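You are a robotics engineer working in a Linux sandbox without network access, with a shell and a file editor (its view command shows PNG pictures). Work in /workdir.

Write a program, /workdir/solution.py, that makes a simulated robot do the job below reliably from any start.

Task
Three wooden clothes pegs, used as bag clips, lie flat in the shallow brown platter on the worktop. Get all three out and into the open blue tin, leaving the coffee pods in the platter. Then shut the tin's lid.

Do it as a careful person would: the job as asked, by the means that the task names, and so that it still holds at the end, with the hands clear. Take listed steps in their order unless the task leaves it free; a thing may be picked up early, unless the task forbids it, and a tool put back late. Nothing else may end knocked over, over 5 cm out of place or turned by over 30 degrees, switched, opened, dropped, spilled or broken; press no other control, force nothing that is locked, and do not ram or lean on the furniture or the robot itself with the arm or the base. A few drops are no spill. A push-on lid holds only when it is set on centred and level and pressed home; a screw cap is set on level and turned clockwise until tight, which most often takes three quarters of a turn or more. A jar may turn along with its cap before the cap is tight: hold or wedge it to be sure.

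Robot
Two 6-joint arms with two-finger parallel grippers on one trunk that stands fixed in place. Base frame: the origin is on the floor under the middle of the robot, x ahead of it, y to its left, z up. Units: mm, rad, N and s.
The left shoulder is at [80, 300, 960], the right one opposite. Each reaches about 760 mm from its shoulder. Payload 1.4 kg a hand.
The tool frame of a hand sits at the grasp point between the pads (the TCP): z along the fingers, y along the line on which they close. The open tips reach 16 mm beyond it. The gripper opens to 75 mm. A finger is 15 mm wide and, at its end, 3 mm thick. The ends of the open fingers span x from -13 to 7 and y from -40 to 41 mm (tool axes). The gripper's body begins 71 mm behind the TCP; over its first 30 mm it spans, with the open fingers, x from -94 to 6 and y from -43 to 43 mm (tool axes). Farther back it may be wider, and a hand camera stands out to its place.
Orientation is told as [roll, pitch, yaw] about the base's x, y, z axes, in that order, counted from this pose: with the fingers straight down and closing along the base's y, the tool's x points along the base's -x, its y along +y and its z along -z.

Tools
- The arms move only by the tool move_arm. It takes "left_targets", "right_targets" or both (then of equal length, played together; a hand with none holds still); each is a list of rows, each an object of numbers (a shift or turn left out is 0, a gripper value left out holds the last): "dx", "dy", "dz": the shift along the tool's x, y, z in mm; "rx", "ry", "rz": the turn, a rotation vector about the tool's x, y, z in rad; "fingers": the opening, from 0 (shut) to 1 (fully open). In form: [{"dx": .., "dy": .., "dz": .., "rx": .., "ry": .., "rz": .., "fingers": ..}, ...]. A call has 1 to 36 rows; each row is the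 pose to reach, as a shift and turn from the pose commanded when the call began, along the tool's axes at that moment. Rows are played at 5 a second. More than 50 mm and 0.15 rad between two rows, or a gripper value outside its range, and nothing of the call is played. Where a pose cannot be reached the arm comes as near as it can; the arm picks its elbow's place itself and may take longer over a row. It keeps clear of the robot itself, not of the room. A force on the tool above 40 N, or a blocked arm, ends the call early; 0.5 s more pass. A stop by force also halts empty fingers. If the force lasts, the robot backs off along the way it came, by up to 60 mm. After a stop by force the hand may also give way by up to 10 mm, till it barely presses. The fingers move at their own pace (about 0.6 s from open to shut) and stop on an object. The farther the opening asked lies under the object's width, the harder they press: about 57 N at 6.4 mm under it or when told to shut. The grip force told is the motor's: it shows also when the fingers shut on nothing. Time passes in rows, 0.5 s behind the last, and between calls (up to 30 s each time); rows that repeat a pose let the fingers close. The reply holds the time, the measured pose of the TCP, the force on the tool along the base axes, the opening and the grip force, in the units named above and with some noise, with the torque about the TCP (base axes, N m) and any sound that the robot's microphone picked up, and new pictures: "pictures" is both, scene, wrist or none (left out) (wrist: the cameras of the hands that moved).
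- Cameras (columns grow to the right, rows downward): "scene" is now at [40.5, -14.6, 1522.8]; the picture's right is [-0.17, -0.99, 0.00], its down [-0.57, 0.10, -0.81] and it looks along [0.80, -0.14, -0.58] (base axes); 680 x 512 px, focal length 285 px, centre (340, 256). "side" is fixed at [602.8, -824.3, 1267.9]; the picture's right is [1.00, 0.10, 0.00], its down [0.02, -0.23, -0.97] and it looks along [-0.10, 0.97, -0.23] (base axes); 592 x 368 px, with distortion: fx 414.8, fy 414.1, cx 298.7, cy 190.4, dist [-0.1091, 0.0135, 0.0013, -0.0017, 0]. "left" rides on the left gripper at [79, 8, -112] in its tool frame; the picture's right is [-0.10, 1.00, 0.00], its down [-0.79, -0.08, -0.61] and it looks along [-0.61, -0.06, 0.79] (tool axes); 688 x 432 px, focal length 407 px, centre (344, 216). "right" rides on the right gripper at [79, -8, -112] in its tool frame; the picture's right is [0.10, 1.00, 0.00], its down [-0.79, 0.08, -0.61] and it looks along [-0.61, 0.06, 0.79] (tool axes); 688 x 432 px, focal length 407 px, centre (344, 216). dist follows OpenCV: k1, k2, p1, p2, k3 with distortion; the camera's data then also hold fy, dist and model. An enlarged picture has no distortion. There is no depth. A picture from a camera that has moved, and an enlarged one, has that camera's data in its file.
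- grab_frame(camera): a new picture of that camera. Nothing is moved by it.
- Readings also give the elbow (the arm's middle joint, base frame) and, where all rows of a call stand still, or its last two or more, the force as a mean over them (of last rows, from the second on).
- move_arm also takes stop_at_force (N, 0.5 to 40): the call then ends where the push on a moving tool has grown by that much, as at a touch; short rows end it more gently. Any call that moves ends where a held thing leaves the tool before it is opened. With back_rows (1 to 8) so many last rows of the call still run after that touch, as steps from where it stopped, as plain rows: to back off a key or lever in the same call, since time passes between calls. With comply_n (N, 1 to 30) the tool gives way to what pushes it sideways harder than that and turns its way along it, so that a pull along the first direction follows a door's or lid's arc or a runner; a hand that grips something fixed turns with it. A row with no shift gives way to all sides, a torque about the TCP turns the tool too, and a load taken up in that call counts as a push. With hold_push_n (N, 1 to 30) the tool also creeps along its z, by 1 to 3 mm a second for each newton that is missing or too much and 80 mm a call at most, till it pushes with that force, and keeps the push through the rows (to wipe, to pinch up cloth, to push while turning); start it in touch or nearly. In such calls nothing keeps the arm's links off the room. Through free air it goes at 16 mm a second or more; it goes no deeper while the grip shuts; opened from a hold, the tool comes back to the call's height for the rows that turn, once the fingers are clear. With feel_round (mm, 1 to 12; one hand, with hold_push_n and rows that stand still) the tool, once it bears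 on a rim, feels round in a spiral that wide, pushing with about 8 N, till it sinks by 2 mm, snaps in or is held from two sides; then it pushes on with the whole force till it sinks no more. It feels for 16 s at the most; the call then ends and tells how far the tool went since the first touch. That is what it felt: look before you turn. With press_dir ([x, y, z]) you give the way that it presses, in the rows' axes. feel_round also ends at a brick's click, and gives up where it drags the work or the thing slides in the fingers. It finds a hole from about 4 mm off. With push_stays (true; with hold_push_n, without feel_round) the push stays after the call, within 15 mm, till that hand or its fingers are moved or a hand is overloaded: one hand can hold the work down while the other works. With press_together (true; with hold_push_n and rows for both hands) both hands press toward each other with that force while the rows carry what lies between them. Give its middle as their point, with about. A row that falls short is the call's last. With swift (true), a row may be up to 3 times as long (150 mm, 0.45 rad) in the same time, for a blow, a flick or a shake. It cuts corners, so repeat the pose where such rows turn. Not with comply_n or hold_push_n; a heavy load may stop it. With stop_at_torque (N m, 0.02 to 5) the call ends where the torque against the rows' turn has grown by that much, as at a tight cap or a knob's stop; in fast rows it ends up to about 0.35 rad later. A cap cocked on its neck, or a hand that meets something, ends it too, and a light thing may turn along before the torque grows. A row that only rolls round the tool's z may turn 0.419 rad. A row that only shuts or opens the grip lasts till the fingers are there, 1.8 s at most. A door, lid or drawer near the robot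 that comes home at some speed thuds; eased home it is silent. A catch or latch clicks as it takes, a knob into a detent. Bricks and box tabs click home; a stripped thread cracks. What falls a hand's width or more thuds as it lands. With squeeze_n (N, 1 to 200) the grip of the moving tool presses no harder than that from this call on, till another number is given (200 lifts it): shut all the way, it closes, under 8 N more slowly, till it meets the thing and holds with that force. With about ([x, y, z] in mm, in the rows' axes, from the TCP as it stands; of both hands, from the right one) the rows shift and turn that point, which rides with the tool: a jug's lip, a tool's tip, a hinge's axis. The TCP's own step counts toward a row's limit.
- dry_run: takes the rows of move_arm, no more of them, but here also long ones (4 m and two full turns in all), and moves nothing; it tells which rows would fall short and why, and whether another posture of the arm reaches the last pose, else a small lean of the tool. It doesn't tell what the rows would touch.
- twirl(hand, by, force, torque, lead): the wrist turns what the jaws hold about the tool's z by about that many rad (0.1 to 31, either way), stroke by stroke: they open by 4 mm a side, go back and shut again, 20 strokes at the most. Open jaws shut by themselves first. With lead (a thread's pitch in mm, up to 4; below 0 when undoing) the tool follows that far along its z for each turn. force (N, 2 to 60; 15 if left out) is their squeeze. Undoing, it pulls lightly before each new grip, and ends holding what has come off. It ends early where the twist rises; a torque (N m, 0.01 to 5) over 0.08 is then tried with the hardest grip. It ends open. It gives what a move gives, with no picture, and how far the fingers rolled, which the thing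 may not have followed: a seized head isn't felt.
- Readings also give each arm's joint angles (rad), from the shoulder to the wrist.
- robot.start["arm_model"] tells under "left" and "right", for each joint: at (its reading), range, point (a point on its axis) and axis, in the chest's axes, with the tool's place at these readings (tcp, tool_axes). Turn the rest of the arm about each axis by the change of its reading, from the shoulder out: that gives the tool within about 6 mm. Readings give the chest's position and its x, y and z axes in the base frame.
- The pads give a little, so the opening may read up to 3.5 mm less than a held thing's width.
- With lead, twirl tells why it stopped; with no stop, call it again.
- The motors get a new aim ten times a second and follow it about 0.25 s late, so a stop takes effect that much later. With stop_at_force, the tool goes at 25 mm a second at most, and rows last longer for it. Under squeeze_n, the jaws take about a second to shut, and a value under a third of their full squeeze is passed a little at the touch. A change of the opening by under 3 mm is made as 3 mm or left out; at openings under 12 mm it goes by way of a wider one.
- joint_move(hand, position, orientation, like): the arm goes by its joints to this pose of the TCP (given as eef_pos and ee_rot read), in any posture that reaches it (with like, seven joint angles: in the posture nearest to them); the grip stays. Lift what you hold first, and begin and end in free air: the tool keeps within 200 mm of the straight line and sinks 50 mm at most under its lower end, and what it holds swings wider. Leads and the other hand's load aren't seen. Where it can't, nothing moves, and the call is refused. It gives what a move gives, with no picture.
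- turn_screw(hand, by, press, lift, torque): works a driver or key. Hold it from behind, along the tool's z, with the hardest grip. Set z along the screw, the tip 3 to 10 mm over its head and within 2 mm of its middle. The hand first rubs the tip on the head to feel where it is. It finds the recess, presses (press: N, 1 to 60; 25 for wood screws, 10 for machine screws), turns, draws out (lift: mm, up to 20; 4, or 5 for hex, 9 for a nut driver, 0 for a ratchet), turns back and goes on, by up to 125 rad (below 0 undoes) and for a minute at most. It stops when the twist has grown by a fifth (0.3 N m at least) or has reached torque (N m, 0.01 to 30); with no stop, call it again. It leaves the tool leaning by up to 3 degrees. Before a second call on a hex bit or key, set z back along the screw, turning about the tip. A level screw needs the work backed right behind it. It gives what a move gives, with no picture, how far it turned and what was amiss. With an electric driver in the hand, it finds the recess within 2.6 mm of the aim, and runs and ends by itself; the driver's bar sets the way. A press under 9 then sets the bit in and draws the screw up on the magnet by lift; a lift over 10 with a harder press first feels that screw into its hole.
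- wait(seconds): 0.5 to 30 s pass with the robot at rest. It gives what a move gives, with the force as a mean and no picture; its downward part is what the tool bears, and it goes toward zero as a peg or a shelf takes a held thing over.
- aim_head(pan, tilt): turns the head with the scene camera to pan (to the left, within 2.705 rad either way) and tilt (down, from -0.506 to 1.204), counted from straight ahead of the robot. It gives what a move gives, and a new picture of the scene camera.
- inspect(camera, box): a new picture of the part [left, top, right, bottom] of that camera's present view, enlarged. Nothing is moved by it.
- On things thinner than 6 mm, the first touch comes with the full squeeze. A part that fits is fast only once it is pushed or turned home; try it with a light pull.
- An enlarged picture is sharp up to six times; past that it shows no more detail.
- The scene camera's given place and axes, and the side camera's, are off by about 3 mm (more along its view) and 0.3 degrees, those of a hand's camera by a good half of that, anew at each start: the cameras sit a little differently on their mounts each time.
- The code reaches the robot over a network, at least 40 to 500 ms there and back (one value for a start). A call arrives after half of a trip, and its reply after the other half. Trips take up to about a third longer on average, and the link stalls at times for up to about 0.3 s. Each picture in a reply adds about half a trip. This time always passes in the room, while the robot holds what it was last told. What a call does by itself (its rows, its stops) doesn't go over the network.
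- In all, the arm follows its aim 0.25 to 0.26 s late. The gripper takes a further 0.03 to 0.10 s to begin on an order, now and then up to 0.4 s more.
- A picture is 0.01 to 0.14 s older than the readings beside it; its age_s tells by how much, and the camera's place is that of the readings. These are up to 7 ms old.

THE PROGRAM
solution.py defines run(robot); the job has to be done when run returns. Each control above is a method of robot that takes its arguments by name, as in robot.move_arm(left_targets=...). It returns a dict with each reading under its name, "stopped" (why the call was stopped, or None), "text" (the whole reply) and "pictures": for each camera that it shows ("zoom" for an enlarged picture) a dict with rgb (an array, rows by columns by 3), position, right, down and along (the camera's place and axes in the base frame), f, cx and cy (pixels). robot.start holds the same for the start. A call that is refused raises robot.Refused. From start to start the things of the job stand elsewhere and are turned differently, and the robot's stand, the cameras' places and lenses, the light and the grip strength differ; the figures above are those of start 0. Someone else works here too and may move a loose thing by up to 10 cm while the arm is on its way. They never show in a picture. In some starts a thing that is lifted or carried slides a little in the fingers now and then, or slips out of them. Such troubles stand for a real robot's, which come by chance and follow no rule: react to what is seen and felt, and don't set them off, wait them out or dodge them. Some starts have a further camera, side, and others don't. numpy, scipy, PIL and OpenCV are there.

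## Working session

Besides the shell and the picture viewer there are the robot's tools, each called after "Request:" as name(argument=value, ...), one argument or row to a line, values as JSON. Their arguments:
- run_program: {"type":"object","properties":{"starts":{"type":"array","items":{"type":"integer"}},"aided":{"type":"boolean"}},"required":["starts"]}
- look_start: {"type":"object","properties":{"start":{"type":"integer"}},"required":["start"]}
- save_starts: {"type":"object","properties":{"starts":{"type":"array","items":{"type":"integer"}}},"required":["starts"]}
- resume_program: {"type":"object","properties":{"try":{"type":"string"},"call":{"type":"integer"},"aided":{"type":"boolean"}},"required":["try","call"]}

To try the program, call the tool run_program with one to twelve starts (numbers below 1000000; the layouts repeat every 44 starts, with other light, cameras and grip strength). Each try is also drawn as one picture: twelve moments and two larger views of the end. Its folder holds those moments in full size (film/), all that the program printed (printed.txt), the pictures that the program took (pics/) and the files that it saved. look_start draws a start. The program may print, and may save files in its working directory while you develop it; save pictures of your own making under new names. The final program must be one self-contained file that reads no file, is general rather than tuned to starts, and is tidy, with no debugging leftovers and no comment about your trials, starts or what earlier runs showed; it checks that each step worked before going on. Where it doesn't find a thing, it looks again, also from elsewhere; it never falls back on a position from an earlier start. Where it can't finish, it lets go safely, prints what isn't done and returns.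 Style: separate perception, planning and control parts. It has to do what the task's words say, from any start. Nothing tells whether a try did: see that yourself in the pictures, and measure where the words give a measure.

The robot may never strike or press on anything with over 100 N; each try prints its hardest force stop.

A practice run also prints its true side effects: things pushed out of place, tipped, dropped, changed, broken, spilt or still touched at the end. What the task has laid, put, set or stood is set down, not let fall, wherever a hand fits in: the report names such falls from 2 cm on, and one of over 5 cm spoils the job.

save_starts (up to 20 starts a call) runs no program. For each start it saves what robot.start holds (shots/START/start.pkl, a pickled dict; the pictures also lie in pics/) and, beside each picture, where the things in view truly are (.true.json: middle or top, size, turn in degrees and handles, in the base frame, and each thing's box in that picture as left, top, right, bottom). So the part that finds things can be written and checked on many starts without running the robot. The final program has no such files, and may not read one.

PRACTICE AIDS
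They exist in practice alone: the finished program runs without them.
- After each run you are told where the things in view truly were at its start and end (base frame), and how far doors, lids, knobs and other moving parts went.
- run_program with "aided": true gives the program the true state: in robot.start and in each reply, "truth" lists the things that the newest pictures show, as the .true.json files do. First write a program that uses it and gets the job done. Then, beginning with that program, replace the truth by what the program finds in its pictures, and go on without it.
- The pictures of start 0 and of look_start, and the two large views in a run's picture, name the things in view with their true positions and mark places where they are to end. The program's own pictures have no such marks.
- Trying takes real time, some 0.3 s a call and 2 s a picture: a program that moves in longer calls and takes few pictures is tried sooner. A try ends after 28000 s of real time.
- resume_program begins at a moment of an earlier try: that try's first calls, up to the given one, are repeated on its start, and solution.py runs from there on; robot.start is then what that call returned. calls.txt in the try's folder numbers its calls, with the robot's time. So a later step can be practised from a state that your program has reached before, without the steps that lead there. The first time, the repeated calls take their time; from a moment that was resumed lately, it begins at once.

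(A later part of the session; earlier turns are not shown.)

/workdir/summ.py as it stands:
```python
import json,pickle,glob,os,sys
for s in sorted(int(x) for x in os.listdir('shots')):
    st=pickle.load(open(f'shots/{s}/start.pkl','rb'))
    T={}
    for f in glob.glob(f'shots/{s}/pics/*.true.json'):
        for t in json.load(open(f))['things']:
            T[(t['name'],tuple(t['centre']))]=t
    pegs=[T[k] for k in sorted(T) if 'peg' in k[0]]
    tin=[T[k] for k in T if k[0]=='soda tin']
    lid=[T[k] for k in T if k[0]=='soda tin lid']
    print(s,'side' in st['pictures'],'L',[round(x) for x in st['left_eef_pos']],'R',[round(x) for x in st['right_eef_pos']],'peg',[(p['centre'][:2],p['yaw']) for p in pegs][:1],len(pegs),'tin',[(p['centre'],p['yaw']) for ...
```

View /tmp/m0.png

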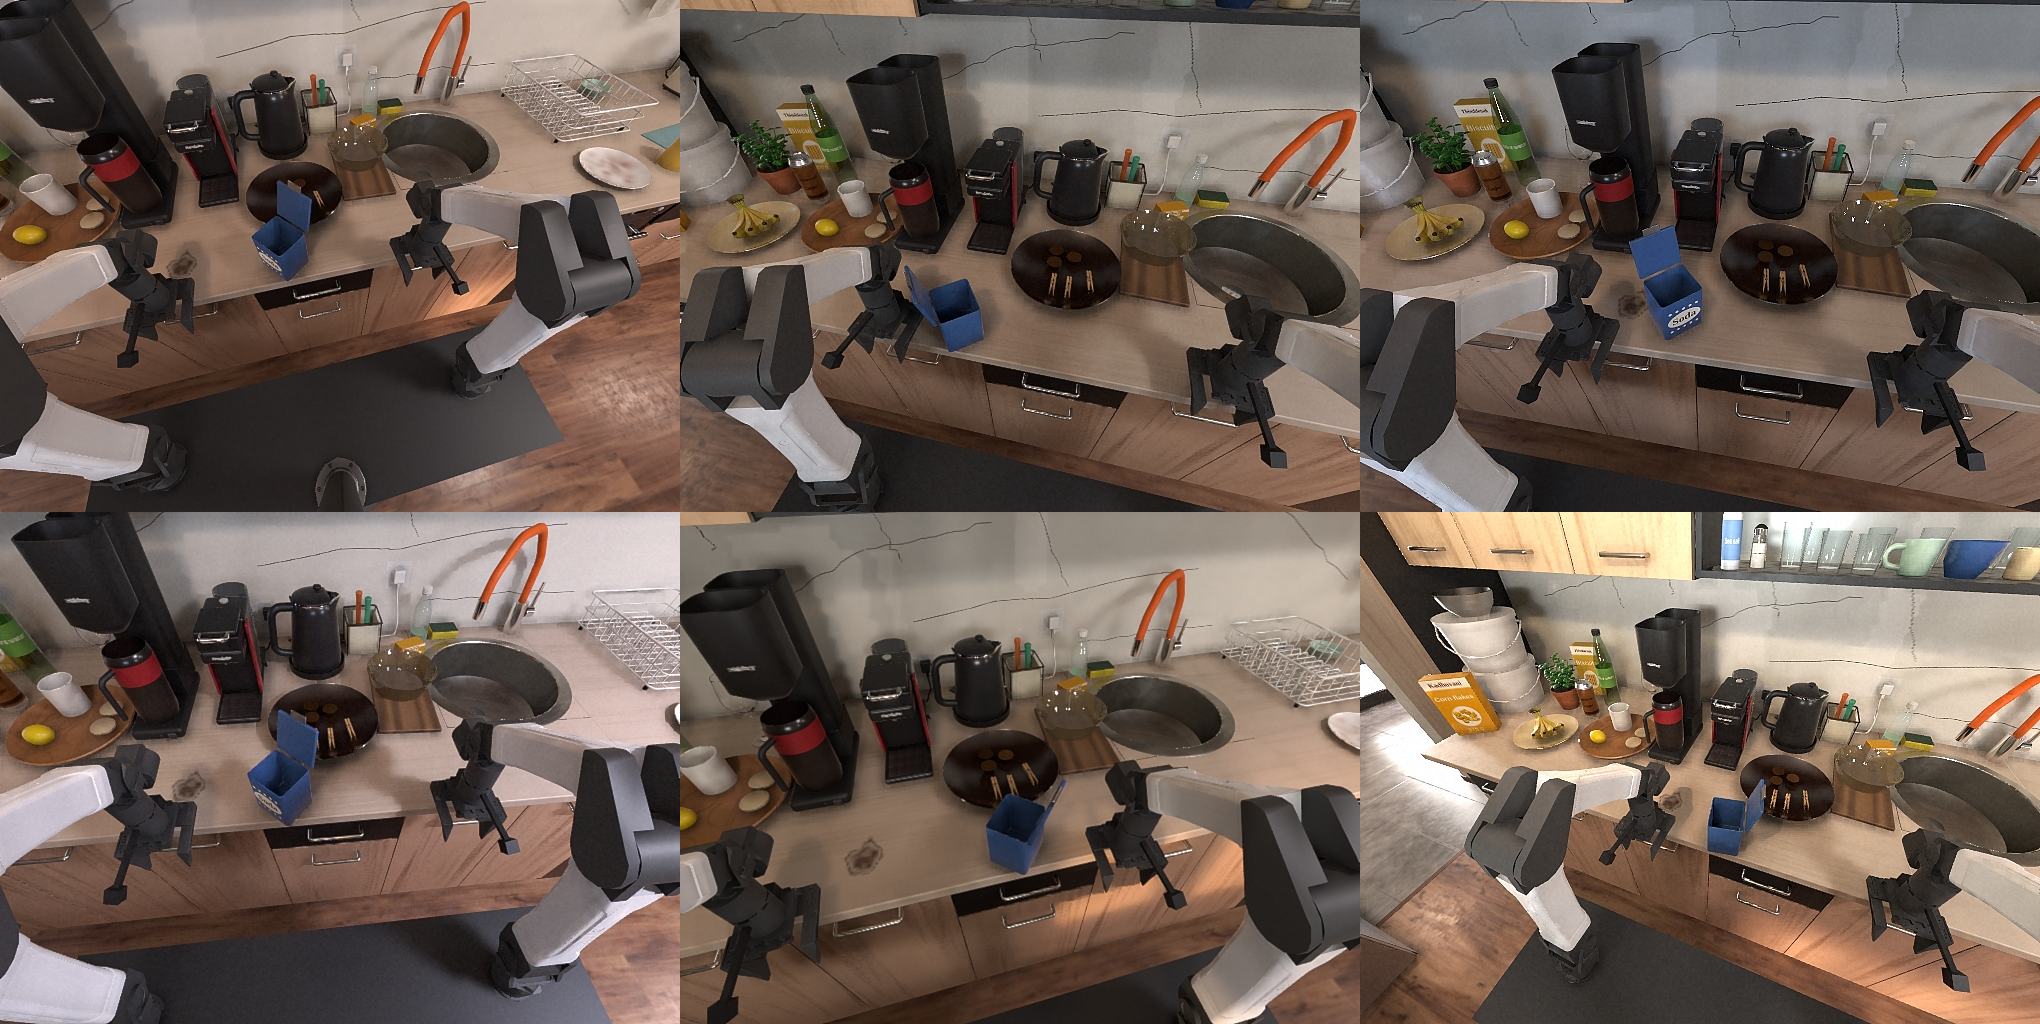

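```bash
cd /workdir; python3 -c "
from PIL import Image
W=Image.new('RGB',(680*3,512+368))
for i,s in enumerate([27,13,8]):
    W.paste(Image.open(f'/workdir/shots/{s}/pics/000_scene.png'),(680*i,0))
    W.paste(Image.open(f'/workdir/shots/{s}/pics/000_side.png'),(680*i,512))
W.save(f'/tmp/m1.png')
"; cat shots/27/pics/000_scene.true.json; echo; for s in 1 2 3 13 27; do cat shots/$s/pics/000_scene.json; echo; done
```

```text
{"time_s": 0.0, "things": [{"name": "clothes peg", "centre": [707.0, -290.0, 891.0], "size": [72.0, 12.0, 10.0], "yaw": -45.0, "tilt": 0, "foot_top_z": [886.0, 896.0], "box": [340, 272, 355, 291]}, {"name": "soda tin", "centre": [587.0, -156.0, 937.0], "size": [95.0, 85.0, 115.0], "yaw": -126.0, "tilt": 0, "foot_top_z": [880.0, 995.0], "box": [285, 278, 336, 344]}, {"name": "clothes peg", "centre": [677.0, -316.0, 891.0], "size": [72.0, 12.0, 10.0], "yaw": -45.0, "tilt": 0, "foot_top_z": [886.0, 896.0], "box": [354, 277, 368, 296]}, {"name": "clothes peg", "centre": [662.0, -376.0, 891.0], "size": [72.0, 12.0, 10.0], "yaw": -37.0, "tilt": 0, "foot_top_z": [886.0, 896.0], "box": [378, 275, 388, 295]}, {"name": "soda tin lid", "centre": [636.0, -191.0, 1040.0], "handles": [[647.0, -199.0, 1089.0]], "moves": "turns", "axis": [0.59, 0.81, 0.0], "pivot": [623.0, -182.0, 996.0], "now": 105.0, "shut_open": [0.0, 105.0], "box": [299, 236, 342, 283]}, {"name": "cutlery drawer", "centre": [681.0, -310.0, 728.0], "handles": [[531.0, -159.0, 760.0]], "moves": "slides", "axis": [-0.71, 0.71, 0.0], "now": 0.0, "shut_open": [0.0, 368.0], "box": [270, 335, 394, 415]}, {"name": "sink left door", "centre": [316.0, -426.0, 494.0], "handles": [[290.0, -400.0, 780.0]], "moves": "turns", "axis": [0.0, 0.0, -1.0], "pivot": [424.0, -308.0, 150.0], "now": 0.0, "shut_open":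 [0.0, 105.0], "box": [377, 389, 527, 512]}, {"name": "platter", "centre": [728.0, -346.0, 899.0], "size": [290.0, 290.0, 38.0], "yaw": -45.0, "tilt": 0, "foot_top_z": [880.0, 918.0], "box": [316, 237, 417, 303]}, {"name": "wooden board", "centre": [633.0, -583.0, 887.0], "size": [300.0, 170.0, 14.0], "yaw": -48.0, "tilt": 0, "foot_top_z": [880.0, 894.0], "box": [414, 260, 490, 295]}, {"name": "coffee pod", "centre": [742.0, -389.0, 897.0], "size": [40.0, 40.0, 23.0], "yaw": -45.0, "tilt": 0, "foot_top_z": [886.0, 909.0], "box": [369, 258, 383, 271]}]}
{"position": [23.3, -16.9, 1494.7], "right": [-0.2363, -0.9717, 0.0], "down": [-0.8032, 0.1953, -0.5628], "along": [0.5469, -0.133, -0.8266], "f": 274.1, "cx": 340.0, "cy": 256.0, "age_s": 0.082}
{"position": [33.7, 17.0, 1509.5], "right": [0.2094, -0.9778, 0.0], "down": [-0.6873, -0.1472, -0.7113], "along": [0.6955, 0.1489, -0.7029], "f": 311.2, "cx": 340.0, "cy": 256.0, "age_s": 0.054}
{"position": [35.1, 13.6, 1510.6], "right": [0.1655, -0.9862, 0.0], "down": [-0.684, -0.1148, -0.7204], "along": [0.7104, 0.1192, -0.6936], "f": 337.6, "cx": 340.0, "cy": 256.0, "age_s": 0.089}
{"position": [31.2, -0.3, 1502.4], "right": [-0.0045, -1.0, 0.0], "down": [-0.7638, 0.0034, -0.6455], "along": [0.6455, -0.0029, -0.7638], "f": 277.3, "cx": 340.0, "cy": 256.0, "age_s": 0.122}
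{"position": [36.4, -27.9, 1521.0], "right": [-0.3211, -0.947, 0.0], "down": [-0.5681, 0.1926, -0.8001], "along": [0.7577, -0.2569, -0.5998], "f": 344.5, "cx": 340.0, "cy": 256.0, "age_s": 0.088}
```

View /tmp/m1.png

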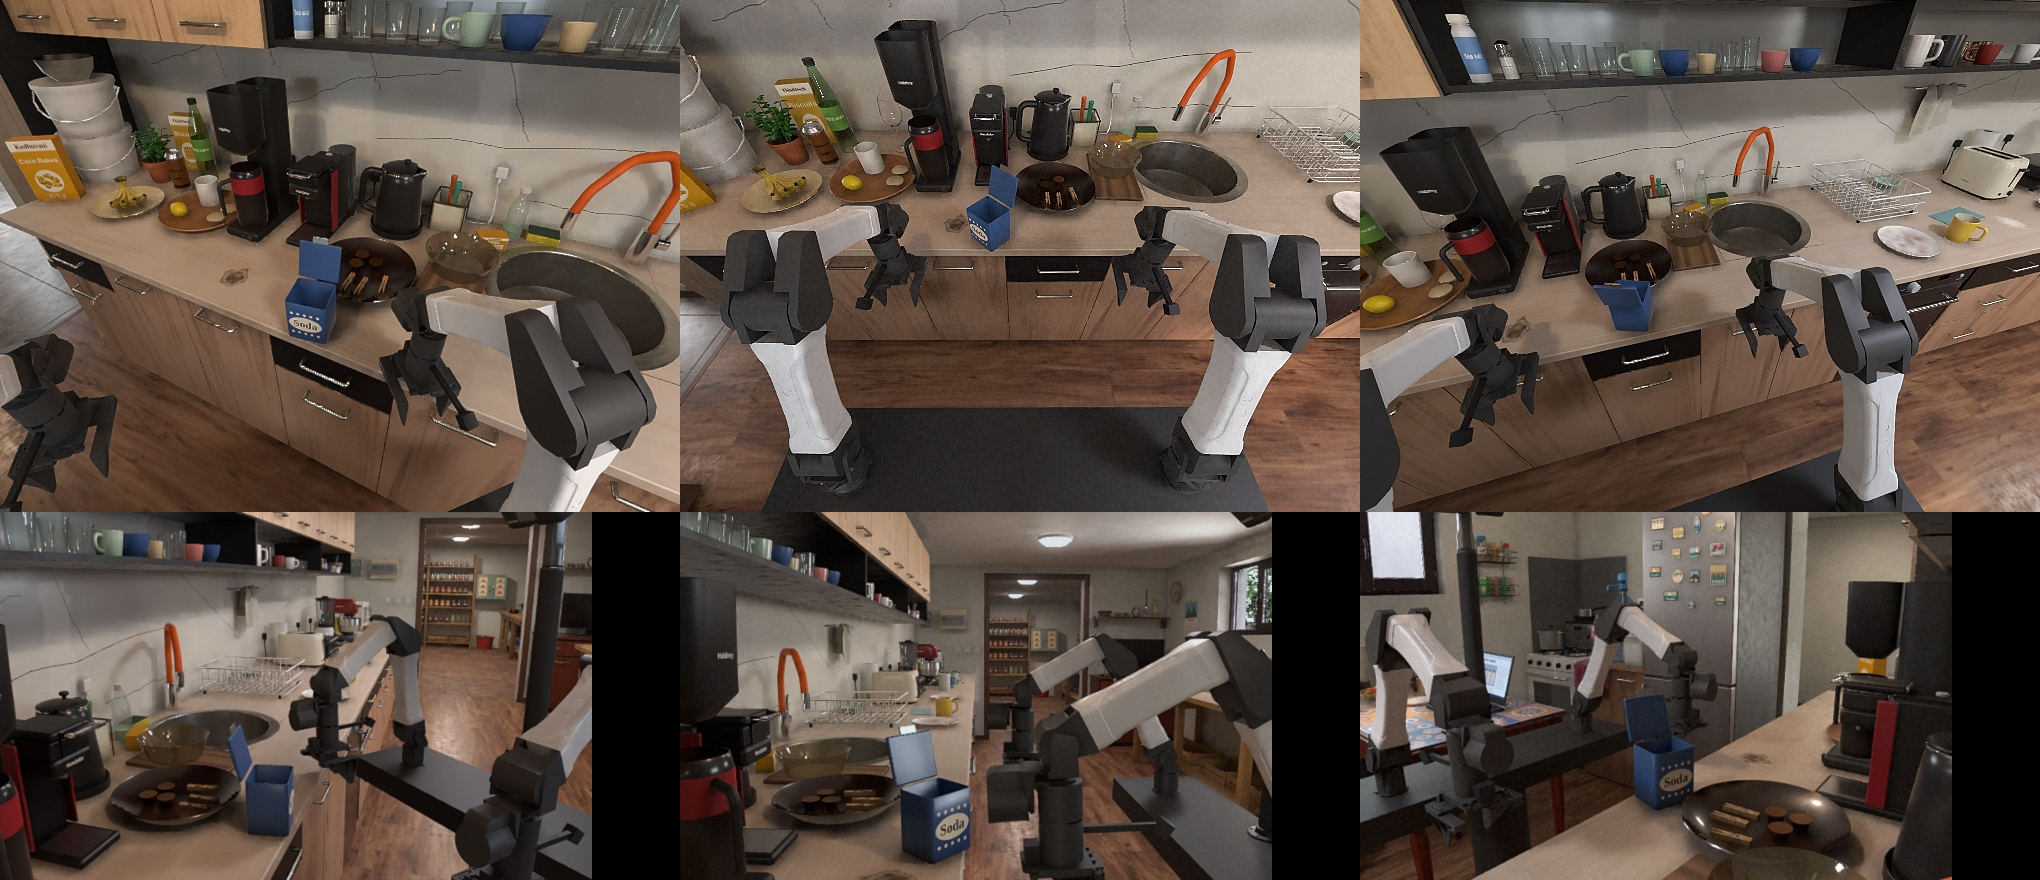

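Request:
save_starts(
  starts=[32,33,34,35,36,37,38,39,40,41,42,43],
)

```text
shots/32: start.pkl, pics/000_scene.true.json, pics/000_right.true.json, pics/000_left.true.json, pics/000_side.true.json
shots/33: start.pkl, pics/000_scene.true.json, pics/000_right.true.json, pics/000_left.true.json, pics/000_side.true.json
shots/34: start.pkl, pics/000_scene.true.json, pics/000_right.true.json, pics/000_left.true.json, pics/000_side.true.json
shots/35: start.pkl, pics/000_scene.true.json, pics/000_right.true.json, pics/000_left.true.json, pics/000_side.true.json
shots/36: start.pkl, pics/000_scene.true.json, pics/000_right.true.json, pics/000_left.true.json, pics/000_side.true.json
shots/37: start.pkl, pics/000_scene.true.json, pics/000_right.true.json, pics/000_left.true.json, pics/000_side.true.json
shots/38: start.pkl, pics/000_scene.true.json, pics/000_right.true.json, pics/000_left.true.json, pics/000_side.true.json
shots/39: start.pkl, pics/000_scene.true.json, pics/000_right.true.json, pics/000_left.true.json, pics/000_side.true.json
shots/40: start.pkl, pics/000_scene.true.json, pics/000_right.true.json, pics/000_left.true.json, pics/000_side.true.json
shots/41: start.pkl, pics/000_scene.true.json, pics/000_right.true.json, pics/000_left.true.json, pics/000_side.true.json
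shots/42: start.pkl, pics/000_scene.true.json, pics/000_right.true.json, pics/000_left.true.json, pics/000_side.true.json
shots/43: start.pkl, pics/000_scene.true.json, pics/000_right.true.json, pics/000_left.true.json, pics/000_side.true.json
```

```bash
cd /workdir; python3 summ.py | tail -12; python3 - <<'E'
import json,glob
# all things, expressed relative to the platter (kitchen frame), from unturned starts
import os
A={}
for s in os.listdir('shots'):
    T=[]
    for f in glob.glob(f'shots/{s}/pics/*.true.json'):
        T+=json.load(open(f))['things']
    pg=[t for t in T if t['name']=='clothes peg' and t['yaw']==8.0]
    if not pg: continue
    ox,oy=pg[0]['centre'][0]+26,pg[0]['centre'][1]+68
    for t in T:
        if 'tin' in t['name']: continue
        k=(t['name'],t['centre'][0]-ox,t['centre'][1]-oy,str(t.get('size')),str(t.get('foot_top_z')))
        A[k]=A.get(k,0)+1
for k in sorted(A): print(k,A[k])
E
```

```text
32 True L [306, 300, 885] R [308, -300, 885] peg [([602.0, 55.0], 0.0)] 3 tin [([438.0, 172.0, 937.0], -75.0)] [105.0]
33 True L [306, 301, 884] R [305, -302, 884] peg [([552.0, 5.0], 0.0)] 3 tin [([396.0, 164.0, 937.0], 7.0)] [105.0]
34 True L [307, 300, 884] R [306, -298, 884] peg [([552.0, -95.0], 0.0)] 3 tin [([393.0, 146.0, 937.0], -93.0)] [105.0]
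35 True L [305, 299, 885] R [307, -300, 885] peg [([602.0, -45.0], 0.0)] 3 tin [([435.0, 154.0, 937.0], -90.0)] [105.0]
36 True L [397, 300, 886] R [307, -300, 885] peg [([662.0, -376.0], -37.0)] 3 tin [([598.0, -141.0, 937.0], 34.0)] [105.0]
37 True L [306, 300, 885] R [305, -299, 884] peg [([602.0, -45.0], 0.0)] 3 tin [([483.0, 206.0, 937.0], -66.0)] [105.0]
38 True L [306, 300, 886] R [306, -301, 885] peg [([602.0, -95.0], 0.0)] 3 tin [([490.0, 163.0, 937.0], -51.0)] [105.0]
39 True L [397, 299, 884] R [397, -300, 884] peg [([702.0, 155.0], 0.0)] 3 tin [([529.0, 152.0, 937.0], 66.0)] [105.0]
40 True L [291, 378, 884] R [305, -299, 884] peg [([602.0, -45.0], 0.0)] 3 tin [([461.0, 197.0, 937.0], 72.0)] [105.0]
41 True L [305, 302, 889] R [307, -300, 885] peg [([602.0, 55.0], 0.0)] 3 tin [([439.0, 181.0, 937.0], -98.0)] [105.0]
42 True L [307, 300, 885] R [307, -300, 884] peg [([602.0, 5.0], 0.0)] 3 tin [([475.0, 225.0, 937.0], -179.0)] [105.0]
43 True L [292, 376, 884] R [304, -298, 884] peg [([602.0, 5.0], 0.0)] 3 tin [([426.0, 251.0, 937.0], -44.0)] [105.0]
('baking cupboard door', -235.0, 342.0, 'None', 'None') 156
('clothes peg', -58.0, -15.0, '[72.0, 12.0, 10.0]', '[886.0, 896.0]') 168
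('clothes peg', -55.0, 25.0, '[72.0, 12.0, 10.0]', '[886.0, 896.0]') 168
('clothes peg', -26.0, -68.0, '[72.0, 12.0, 10.0]', '[886.0, 896.0]') 168
('coffee jug', 41.0, 442.0, '[149.0, 95.0, 190.0]', '[915.0, 1105.0]') 120
('coffee maker switch', -14.0, 390.0, 'None', 'None') 120
('coffee pad', 40.0, 580.0, '[62.0, 62.0, 18.0]', '[890.0, 908.0]') 52
('coffee pod', 11.0, 30.0, '[40.0, 40.0, 23.0]', '[886.0, 909.0]') 72
('coffee pod', 40.0, -20.0, '[40.0, 40.0, 23.0]', '[886.0, 909.0]') 44
('coffee pod', 57.0, 30.0, '[40.0, 40.0, 23.0]', '[886.0, 909.0]') 16
('cutlery drawer', -60.0, -8.0, 'None', 'None') 140
('lemon', 10.0, 720.0, '[70.0, 52.0, 47.0]', '[890.0, 937.0]') 4
('pan cupboard door', -235.0, 687.0, 'None', 'None') 4
('platter', 0.0, 0.0, '[290.0, 290.0, 38.0]', '[880.0, 918.0]') 136
('round tray', 70.0, 665.0, '[310.0, 310.0, 25.0]', '[880.0, 905.0]') 4
('sink left door', -235.0, -348.0, 'None', 'None') 160
('wooden board', 100.0, -235.0, '[300.0, 170.0, 14.0]', '[880.0, 894.0]') 12
```

```bash
mkdir -p /workdir/dev; cd /workdir; cat > dev/kin.py <<'E'
import numpy as np, pickle, json
from scipy.spatial.transform import Rotation as Rot
np.set_printoptions(precision=2, suppress=True, linewidth=160)
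R0 = np.diag([-1.0, 1.0, -1.0])
def rpy2R(r): return Rot.from_euler('xyz', r).as_matrix() @ R0
def R2rpy(R): return Rot.from_matrix(R @ R0.T).as_euler('xyz')
def pose(rep, h): return np.array(rep[h+'_eef_pos']), rpy2R(rep[h+'_ee_rot'])
def fk(model, q, chest=(0,0,960)):
    R = np.eye(3); t = np.zeros(3)
    for a, p, q0, qi in zip(model['axis'], model['point'], model['at'], q):
        a = np.array(a, float); p = np.array(p, float)
        if not a.any(): continue
        Ri = Rot.from_rotvec(a/np.linalg.norm(a)*(qi-q0)).as_matrix()
        t = t + R @ (p - Ri @ p); R = R @ Ri
    return R @ np.array(model['tcp']) + t + chest, R @ np.array(model['tool_axes']).T
def toolR(az, tilt, roll=0.0):
    return Rot.from_euler('z', az).as_matrix() @ Rot.from_euler('y', -tilt).as_matrix() @ R0 @ Rot.from_euler('z', roll).as_matrix()
def rows_to(p0, Ra, p1, Rb, step=30, astep=0.12, fingers=None):
    d = Ra.T @ (np.array(p1)-p0); rv = Rot.from_matrix(Ra.T @ Rb).as_rotvec()
    n = int(max(1, np.ceil(np.linalg.norm(d)/step), np.ceil(np.linalg.norm(rv)/astep)))
    out = []
    for i in range(1, n+1):
        s = i/n
        r = dict(zip(('dx','dy','dz','rx','ry','rz'), map(float, np.r_[d*s, rv*s])))
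        if fingers is not None: r['fingers'] = fingers
        out.append(r)
    return out
def proj(c, P):
    d = np.asarray(P, float) - c['position']
    z = d @ c['along']
    return np.stack([c['cx'] + c['f']*(d @ c['right'])/z, c['cy'] + c['f']*(d @ c['down'])/z], -1)
def zoom(robot, cam, P, half):
    u = proj(cam, P); z = (np.asarray(P)-cam['position']) @ cam['along']; r = half*cam['f']/z
    return robot.inspect(camera='scene', box=[int(u[0]-r*4/3), int(u[1]-r), int(u[0]+r*4/3), int(u[1]+r)])
E
cat dev/kin.py > solution.py; cat >> solution.py <<'E'
def run(robot):
    st = robot.start; S = {}
    r = robot.aim_head(pan=0.0, tilt=0.85); print(r['text']); cam = r['pictures']['scene']
    r = zoom(robot, cam, [660,-80,890], 150); print(r['text']); S['platter'] = r['pictures']['zoom']; print({k:(v if k!='rgb' else v.shape) for k,v in S['platter'].items()}); print(list(r))
    S['tin'] = zoom(robot, cam, [480,150,990], 140)['pictures']['zoom']
    h = 'right'
    p, R = pose(st, h)
    r = robot.move_arm(right_targets=rows_to(p, R, p+[-30,0,180], R)); print(r['text'])
    for name, P, Rt in [('a',[400,-100,1200], toolR(np.pi/2*0.9, 1.45, -0.9)), ('b',[400,-100,1200], toolR(np.pi/2*0.9, 1.45, 0.7)), ('c',[400,-100,1200], toolR(np.pi/2*0.9, 1.45, 1.5)),('d',[400,-100,1200], toolR(np.pi/2*0.9, 1.45, 0))]:
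        try:
            r = robot.joint_move(hand=h, position=list(map(float,P)), orientation=list(map(float,R2rpy(Rt))))
        except robot.Refused as e:
            print('refused', e); continue
        p, R = pose(r, h); print(name, r['time_s'], p, Rot.from_matrix(Rt.T@R).as_rotvec(), r[h+'_joint angles'], r[h+'_force'])
        pf, Rf = fk(st['arm_model'][h], r[h+'_joint angles']); print('fk', pf-p, Rot.from_matrix(Rf.T@R).as_rotvec()*57.3)
        for f in (1.0, 0.16):
            r = robot.move_arm(right_targets=[{'fingers': f}]*3)
            z = zoom(robot, cam, p+R@[-10,0,-70], 120)['pictures']['zoom']; z['pose'] = pose(r, h); z['w'] = r[h+'_grip_width']; S[f'{name}{f}'] = z
    print(robot.dry_run(right_targets=[{'dz':100},{'dz':400}])['text'])
    pickle.dump(S, open('ex1.pkl','wb'))
E
```

```text
(no output)
```

Request:
run_program(
  starts=[3],
  aided=true,
)

```text
start 3: the program ran to its end; ended at 26 s after 25 calls; force stops 0; side effects: none; picture: runs/004_start3/film.png
truly, at the start (base frame, mm): clothes peg middle [605.0, -55.0, 891.0], turned 0.0 degrees; soda tin middle [467.0, 142.0, 937.0], turned -48.0 degrees; clothes peg middle [602.0, -95.0, 891.0], turned 0.0 degrees; clothes peg middle [634.0, -148.0, 891.0], turned 8.0 degrees; soda tin lid middle [512.0, 182.0, 1040.0], turned to 105.0 degrees (shut 0.0, open 105.0); coffee maker switch middle [646.0, 310.0, 898.0], turned to -10.0 degrees (shut -10.0, open 10.0); cutlery drawer middle [600.0, -88.0, 728.0], slid to 0.0 (shut 0.0, open 368.0); baking cupboard door middle [425.0, 262.0, 494.0], turned to 0.0 degrees (shut 0.0, open 105.0); platter middle [660.0, -80.0, 899.0], turned 0.0 degrees; sink left door middle [425.0, -428.0, 494.0], turned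 to 0.0 degrees (shut 0.0, open 105.0); coffee jug middle [701.0, 362.0, 1010.0], turned 150.0 degrees; coffee pod middle [700.0, -100.0, 897.0], turned 0.0 degrees; coffee pod middle [671.0, -50.0, 897.0], turned 0.0 degrees; coffee pad middle [700.0, 500.0, 899.0], turned 0.0 degrees
truly, at the end (base frame, mm): clothes peg middle [605.0, -55.0, 891.0], turned 0.0 degrees; soda tin middle [467.0, 142.0, 937.0], turned -48.0 degrees; clothes peg middle [602.0, -95.0, 891.0], turned 0.0 degrees; clothes peg middle [634.0, -148.0, 891.0], turned 8.0 degrees; soda tin lid middle [512.0, 182.0, 1040.0], turned to 105.0 degrees (shut 0.0, open 105.0); coffee maker switch middle [646.0, 310.0, 898.0], turned to -10.0 degrees (shut -10.0, open 10.0); platter middle [660.0, -80.0, 899.0], turned 0.0 degrees; coffee pod middle [671.0, -50.0, 897.0], turned 0.0 degrees; baking cupboard door middle [425.0, 262.0, 494.0], turned to 0.0 degrees (shut 0.0, open 105.0); coffee pod middle [700.0, -100.0, 897.0], turned 0.0 degrees; coffee jug middle [701.0, 362.0, 1010.0], turned 150.0 degrees; coffee pod middle [717.0, -50.0, 897.0], turned 0.0 degrees; coffee pad middle [700.0, 500.0, 899.0], turned 0.0 degrees
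truly, parts that move: soda tin lid turns from 0 (shut) to 105 (open) degrees: 105 at the start, 105 to 105 on the way, 105 at the end; coffee maker switch turns from -10 (shut) to 10 (open) degrees: -10 at the start, -10 to -10 on the way, -10 at the end; cutlery drawer slides from 0 (shut) to 368 (open) mm: 0 at the start, 0 to 0 on the way, 0 at the end; baking cupboard door turns from 0 (shut) to 105 (open) degrees: 0 at the start, 0 to 0 on the way, 0 at the end; sink left door turns from 0 (shut) to 105 (open) degrees: 0 at the start, 0 to 0 on the way, 0 at the end
_eef_pos: [306.5, -300.6, 884.7]
right_ee_rot: [0.007, -0.004, -0.002]
right_force: [-0.6, -1.1, -0.2]
right_wrist_torque: [0.02, -0.01, 0.01]
right_grip_width: 75.0
right_gripper_force: 0.1
right_joint angles: [-0.007, 0.138, 0.0, 2.065, 0.934, 1.564, -0.003]
right_elbow: [115.9, -299.9, 1220.9]
chest position: [0.0, -0.2, 959.9]
chest axes: [[1.0, 0.0, 0.0], [0.0, 1.0, 0.0], [0.0, 0.0, 1.0]]
head pan, tilt: [0.0, 0.85]
4.41 times; it has an f, cx and cy of its own
{'position': array([  32.2,   -0.1, 1503.9]), 'right': array([-0., -1.,  0.]), 'down': array([-0.75,  0.  , -0.66]), 'along': array([ 0.66, -0.  , -0.75]), 'f': 1490.3, 'cx': 207.6, 'cy': 370.8, 'age_s': 0.087, 'rgb': (512, 680, 3)}
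['stopped', 'text', '4.41 times; it has an f, cx and cy of its own', 'truth', 'pictures']
time_s: 3.9
left_eef_pos: [301.7, 299.9, 887.8]
left_ee_rot: [0.007, 0.016, -0.009]
left_force: [1.1, 0.4, 0.3]
left_wrist_torque: [0.0, -0.01, 0.03]
left_grip_width: 75.0
left_gripper_force: 0.1
left_joint angles: [0.005, 0.134, 0.0, 2.059, 0.963, 1.578, -0.003]
left_elbow: [116.0, 300.0, 1221.9]
right_eef_pos: [282.5, -300.3, 1031.9]
right_ee_rot: [0.007, 0.009, -0.002]
right_force: [-1.7, 0.6, -3.2]
right_wrist_torque: [0.01, 0.01, 0.0]
right_grip_width: 75.0
right_gripper_force: 0.0
right_joint angles: [-0.005, 0.003, 0.0, 1.616, 1.531, 1.564, -0.003]
right_elbow: [81.2, -299.8, 1224.1]
right hand out of reach, approached as far as the arm can: row 6 (row 6: joint 4 at its end (1 is at the shoulder); short by 4.0 mm and 0.0 rad)
right joints allow a turn about the tool's z of: [1.396, -1.396]
chest position: [0.0, -0.2, 959.9]
chest axes: [[1.0, 0.0, 0.0], [0.0, 1.0, 0.0], [0.0, 0.0, 1.0]]
head pan, tilt: [0.0, 0.85]
a 5.2 [ 403.3 -101.8 1199.2] [0.   0.01 0.  ] [0.157, -0.187, 0.0, 1.78, 0.353, 0.346, -1.25] [3.3, -0.3, 3.5]
fk [-0.03  0.2  -0.44] [ 0.09  0.09 -0.07]
b 10.3 [ 398.5  -99.1 1200.5] [ 0.   -0.   -0.01] [0.11, 0.04, 0.0, 1.524, 0.438, 0.298, 0.271] [-5.6, 2.4, -4.3]
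fk [ 0.36 -0.04 -0.22] [-0.11  0.04  0.  ]
c 16.0 [ 398.4  -99.2 1204.3] [-0.   -0.   -0.02] [0.087, 0.079, 0.0, 1.587, 0.358, 0.276, 1.045] [0.9, 0.1, 3.0]
fk [ 0.67 -0.19 -0.75] [-0.08  0.09 -0.13]
d 21.5 [ 401.9 -100.6 1198.1] [ 0.   -0.    0.01] [0.131, -0.042, 0.0, 1.583, 0.433, 0.312, -0.379] [2.0, -0.4, -0.4]
fk [0.27 0.3  0.14] [ 0.   -0.01  0.08]
right hand would fall short: row 2 (row 2: the arm is stretched; short by 50.0 mm and 0.0 rad; no clear posture reaches the last pose from here)
```

```bash
cd /workdir; ls runs runs/004_start3 runs/004_start3/pics; python3 - <<'E'
import pickle, numpy as np
from PIL import Image
S=pickle.load(open('runs/004_start3/ex1.pkl','rb'))
Image.fromarray(np.hstack([S['platter']['rgb'],S['tin']['rgb']])).save('/tmp/a.png')
g=lambda k:(255*(S[k]['rgb']/255.)**0.55).astype(np.uint8)
Image.fromarray(np.vstack([np.hstack([g('a1.0'),g('b1.0'),g('d1.0')]),np.hstack([g('a0.16'),g('b0.16'),g('c0.16')])])).save('/tmp/b.png')
E
```

```text
runs:
004_start3

runs/004_start3:
calls.txt
ex1.pkl
film
film.png
pics
printed.txt
solution.py

runs/004_start3/pics:
000_left.json
000_left.png
000_right.json
000_right.png
000_scene.json
000_scene.png
000_side.json
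000_side.png
001_scene.json
001_scene.png
002_zoom.json
002_zoom.png
003_zoom.json
003_zoom.png
008_zoom.json
008_zoom.png
010_zoom.json
010_zoom.png
014_zoom.json
014_zoom.png
016_zoom.json
016_zoom.png
020_zoom.json
020_zoom.png
022_zoom.json
022_zoom.png
026_zoom.json
026_zoom.png
028_zoom.json
028_zoom.png
```

View /tmp/a.png

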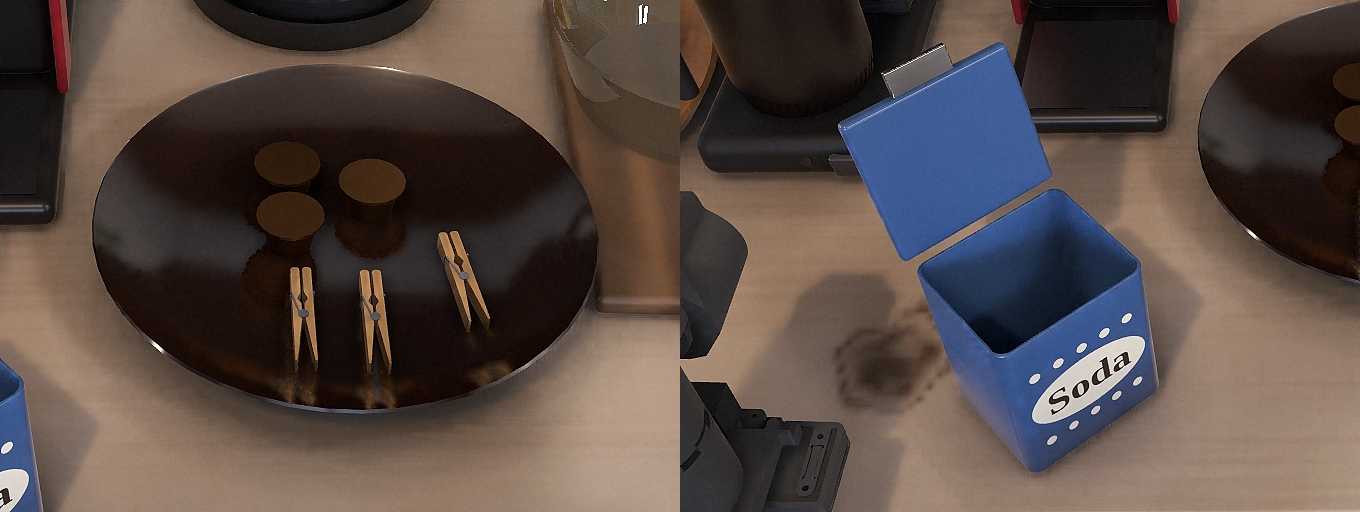

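View /tmp/b.png

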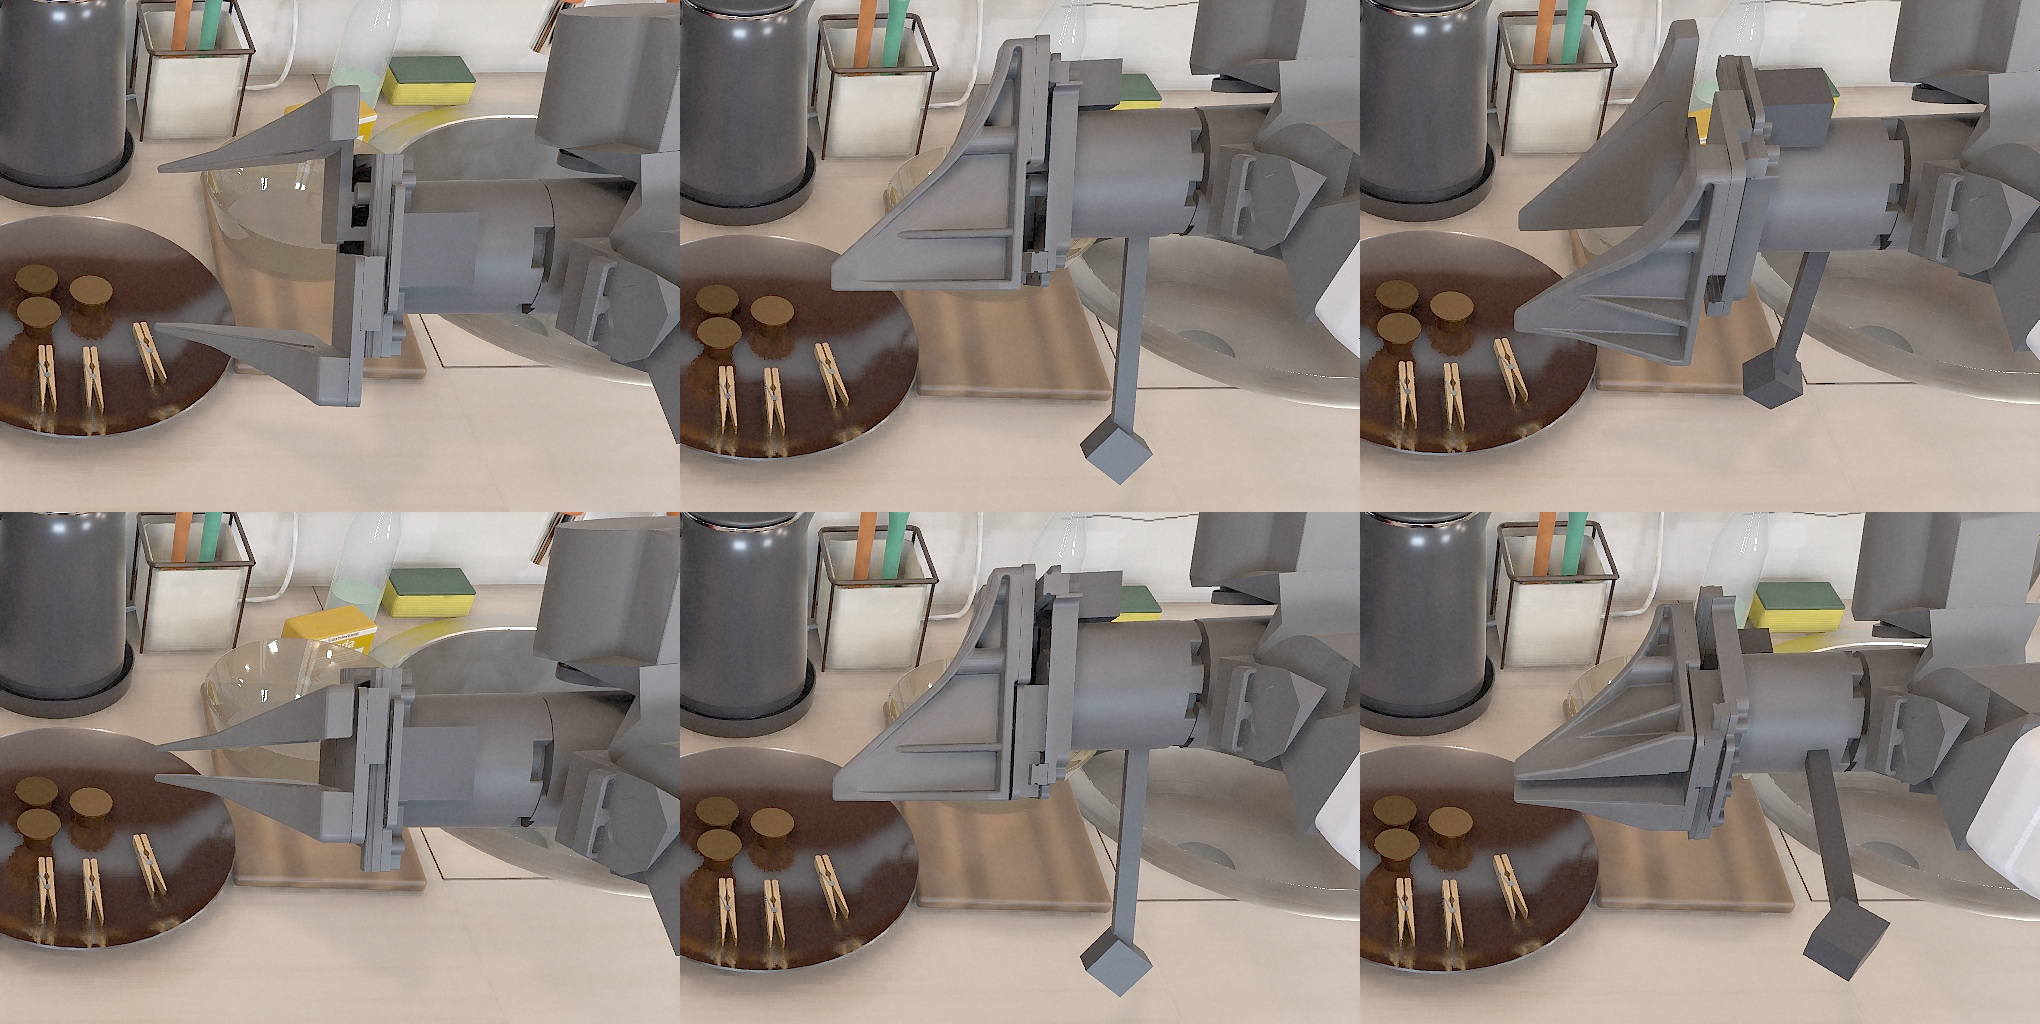

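```bash
cd /workdir; python3 - <<'E'
import sys; sys.path.insert(0,'dev')
from kin import *
S=pickle.load(open('runs/004_start3/ex1.pkl','rb'))
def ray(c,u,v): return c['along']+c['right']*(u-c['cx'])/c['f']+c['down']*(v-c['cy'])/c['f']
def tool(k,u,v,ax,val):
    c=S[k]; p,R=c['pose']; o=R.T@(c['position']-p); d=R.T@ray(c,u,v)
    return o+d*(val-o[ax])/d[ax]
print('view dir', S['b0.16']['pose'][1].T@(S['b0.16']['position']-S['b0.16']['pose'][0]), S['b0.16']['w'])
for n,(u,v),y in [('tip lo',(834,799),-7),('tip hi',(834,772),-7),('edge',(900,713),-15),('edge2',(950,665),-20),('edge3',(980,615),-22),('top',(997,570),-22),('top2',(1035,565),-25),('base lo',(1012,800),-28),('carr',(1035,797),-28),('plate',(1055,778),-40),('plate2',(1075,778),-40),('plate top',(1075,597),-40),('box',(1122,573),-15),('cyl top',(1150,622),0),('cyl bot',(1150,747),0),('cyl end',(1200,745),0),('stalk',(1137,748),0),('cam1',(1084,965),-8),('cam2',(1120,996),-20),('cam3',(1152,965),-20),('cam4',(1112,933),-8),('j5',(1270,690),-30),('j5b',(1328,690),-30),('j5c',(1280,760),-30),('j5top',(1300,530),0),('j5l',(1195,560),0)]:
    print(n,tool('b0.16',u-680,v-512,1,y))
print('view dir', S['a0.16']['pose'][1].T@(S['a0.16']['position']-S['a0.16']['pose'][0]))
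for n,(u,v),x in [('tipA',(156,748),0),('tipB',(156,778),0),('baseA out',(325,687),-88),('baseA in',(325,735),-88),('baseB in',(322,792),-88),('baseB out',(322,838),-88),('plate',(395,668),-60),('plate',(395,870),-70),('box',(440,727),-90),('box',(440,800),-90)]:
    print(n,tool('a0.16',u,v-512,0,x))
for n,(u,v),x in [('tipA',(158,168),0),('tipB',(156,326),0),('baseA out',(335,87),-88),('baseA in',(335,138),-88),('baseB in',(320,357),-88),('baseB out',(320,404),-88)]:
    print(n,tool('a1.0',u,v,0,x))
c=S['tin']
def onz(c,u,v,z): d=ray(c,u,v); return c['position']+d*(z-c['position'][2])/d[2]
for uv in [(915,267),(1057,187),(1143,267),(1000,362)]: print(onz(c,uv[0]-680,uv[1],995))
piv=np.array([501,172,996.]); ax=np.array([-.67,.745,0]); back=np.array([.745,.67,0]); up=np.array([0,0,1.])
a=np.radians(105); e=-back*np.cos(a)+up*np.sin(a); n=np.cross(ax,e)
for uv in [(903,263),(1054,177),(1003,43),(838,127),(892,98),(881,73),(942,44),(953,66)]:
    d=ray(c,uv[0]-680,uv[1]); P=c['position']+d*((piv-c['position'])@n)/(d@n); print(uv,(P-piv)@ax,(P-piv)@e)
E
```

```text
view dir [  0.91 485.6    1.17] 11.6
tip lo [ 3.89 -7.   16.41]
tip hi [-9.34 -7.   16.85]
edge [-38.21 -15.   -14.  ]
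edge2 [-61.29 -20.   -36.98]
edge3 [-84.76 -22.   -49.96]
top [-105.32  -22.    -56.64]
top2 [-107.6   -25.    -74.28]
base lo [  3.81 -28.   -70.88]
carr [  2.24 -28.   -81.7 ]
plate [ -7.31 -40.   -92.64]
plate2 [  -7.35  -40.   -102.17]
plate top [-95.05 -40.   -96.13]
box [-100.49  -15.   -111.27]
cyl top [ -75.94    0.   -121.26]
cyl bot [ -20.82    0.   -125.62]
cyl end [ -21.65    0.   -146.57]
stalk [ -20.38    0.   -120.13]
cam1 [  82.78   -8.   -106.17]
cam2 [  99.67  -20.   -126.63]
cam3 [  83.44  -20.   -140.08]
cam4 [  66.64   -8.   -117.7 ]
j5 [ -48.38  -30.   -183.84]
j5b [ -48.05  -30.   -208.4 ]
j5c [ -15.96  -30.   -191.23]
j5top [-112.61    0.   -178.44]
j5l [-101.85    0.   -137.65]
view dir [-490.5    -2.77    0.72]
tipA [  0.   -10.24  16.37]
tipB [ 0.    4.56 15.88]
baseA out [-88.   -32.48 -50.91]
baseA in [-88.   -14.02 -52.02]
baseB in [-88.     8.28 -52.23]
baseB out [-88.    26.58 -53.32]
plate [-60.   -41.85 -81.52]
plate [-70.    40.59 -85.39]
box [-90.   -16.9  -93.57]
box [-90.    10.86 -95.72]
tipA [  0.   -42.11  16.94]
tipB [ 0.   35.72 15.08]
baseA out [-88.   -64.42 -52.07]
baseA in [-88.   -45.36 -53.3 ]
baseB in [-88.    40.17 -53.07]
baseB out [-88.    59.34 -54.26]
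[469.85 204.46 995.  ]
[530.24 135.25 995.  ]
[469.77  81.18 995.  ]
[406.3  148.62 995.  ]
(903, 263) 49.70298801775465 3.9058612729449065
(1054, 177) -48.27704957359947 3.5471852769181895
(1003, 43) -46.3119296515431 91.24612473506009
(838, 127) 50.45181456767474 90.94853513424273
(892, 98) 19.88674276557193 91.77340378893287
(881, 73) 20.019931873088165 106.37471873329149
(942, 44) -14.854184894040845 105.86455393685503
(953, 66) -16.08375046061009 92.37127994593462
```

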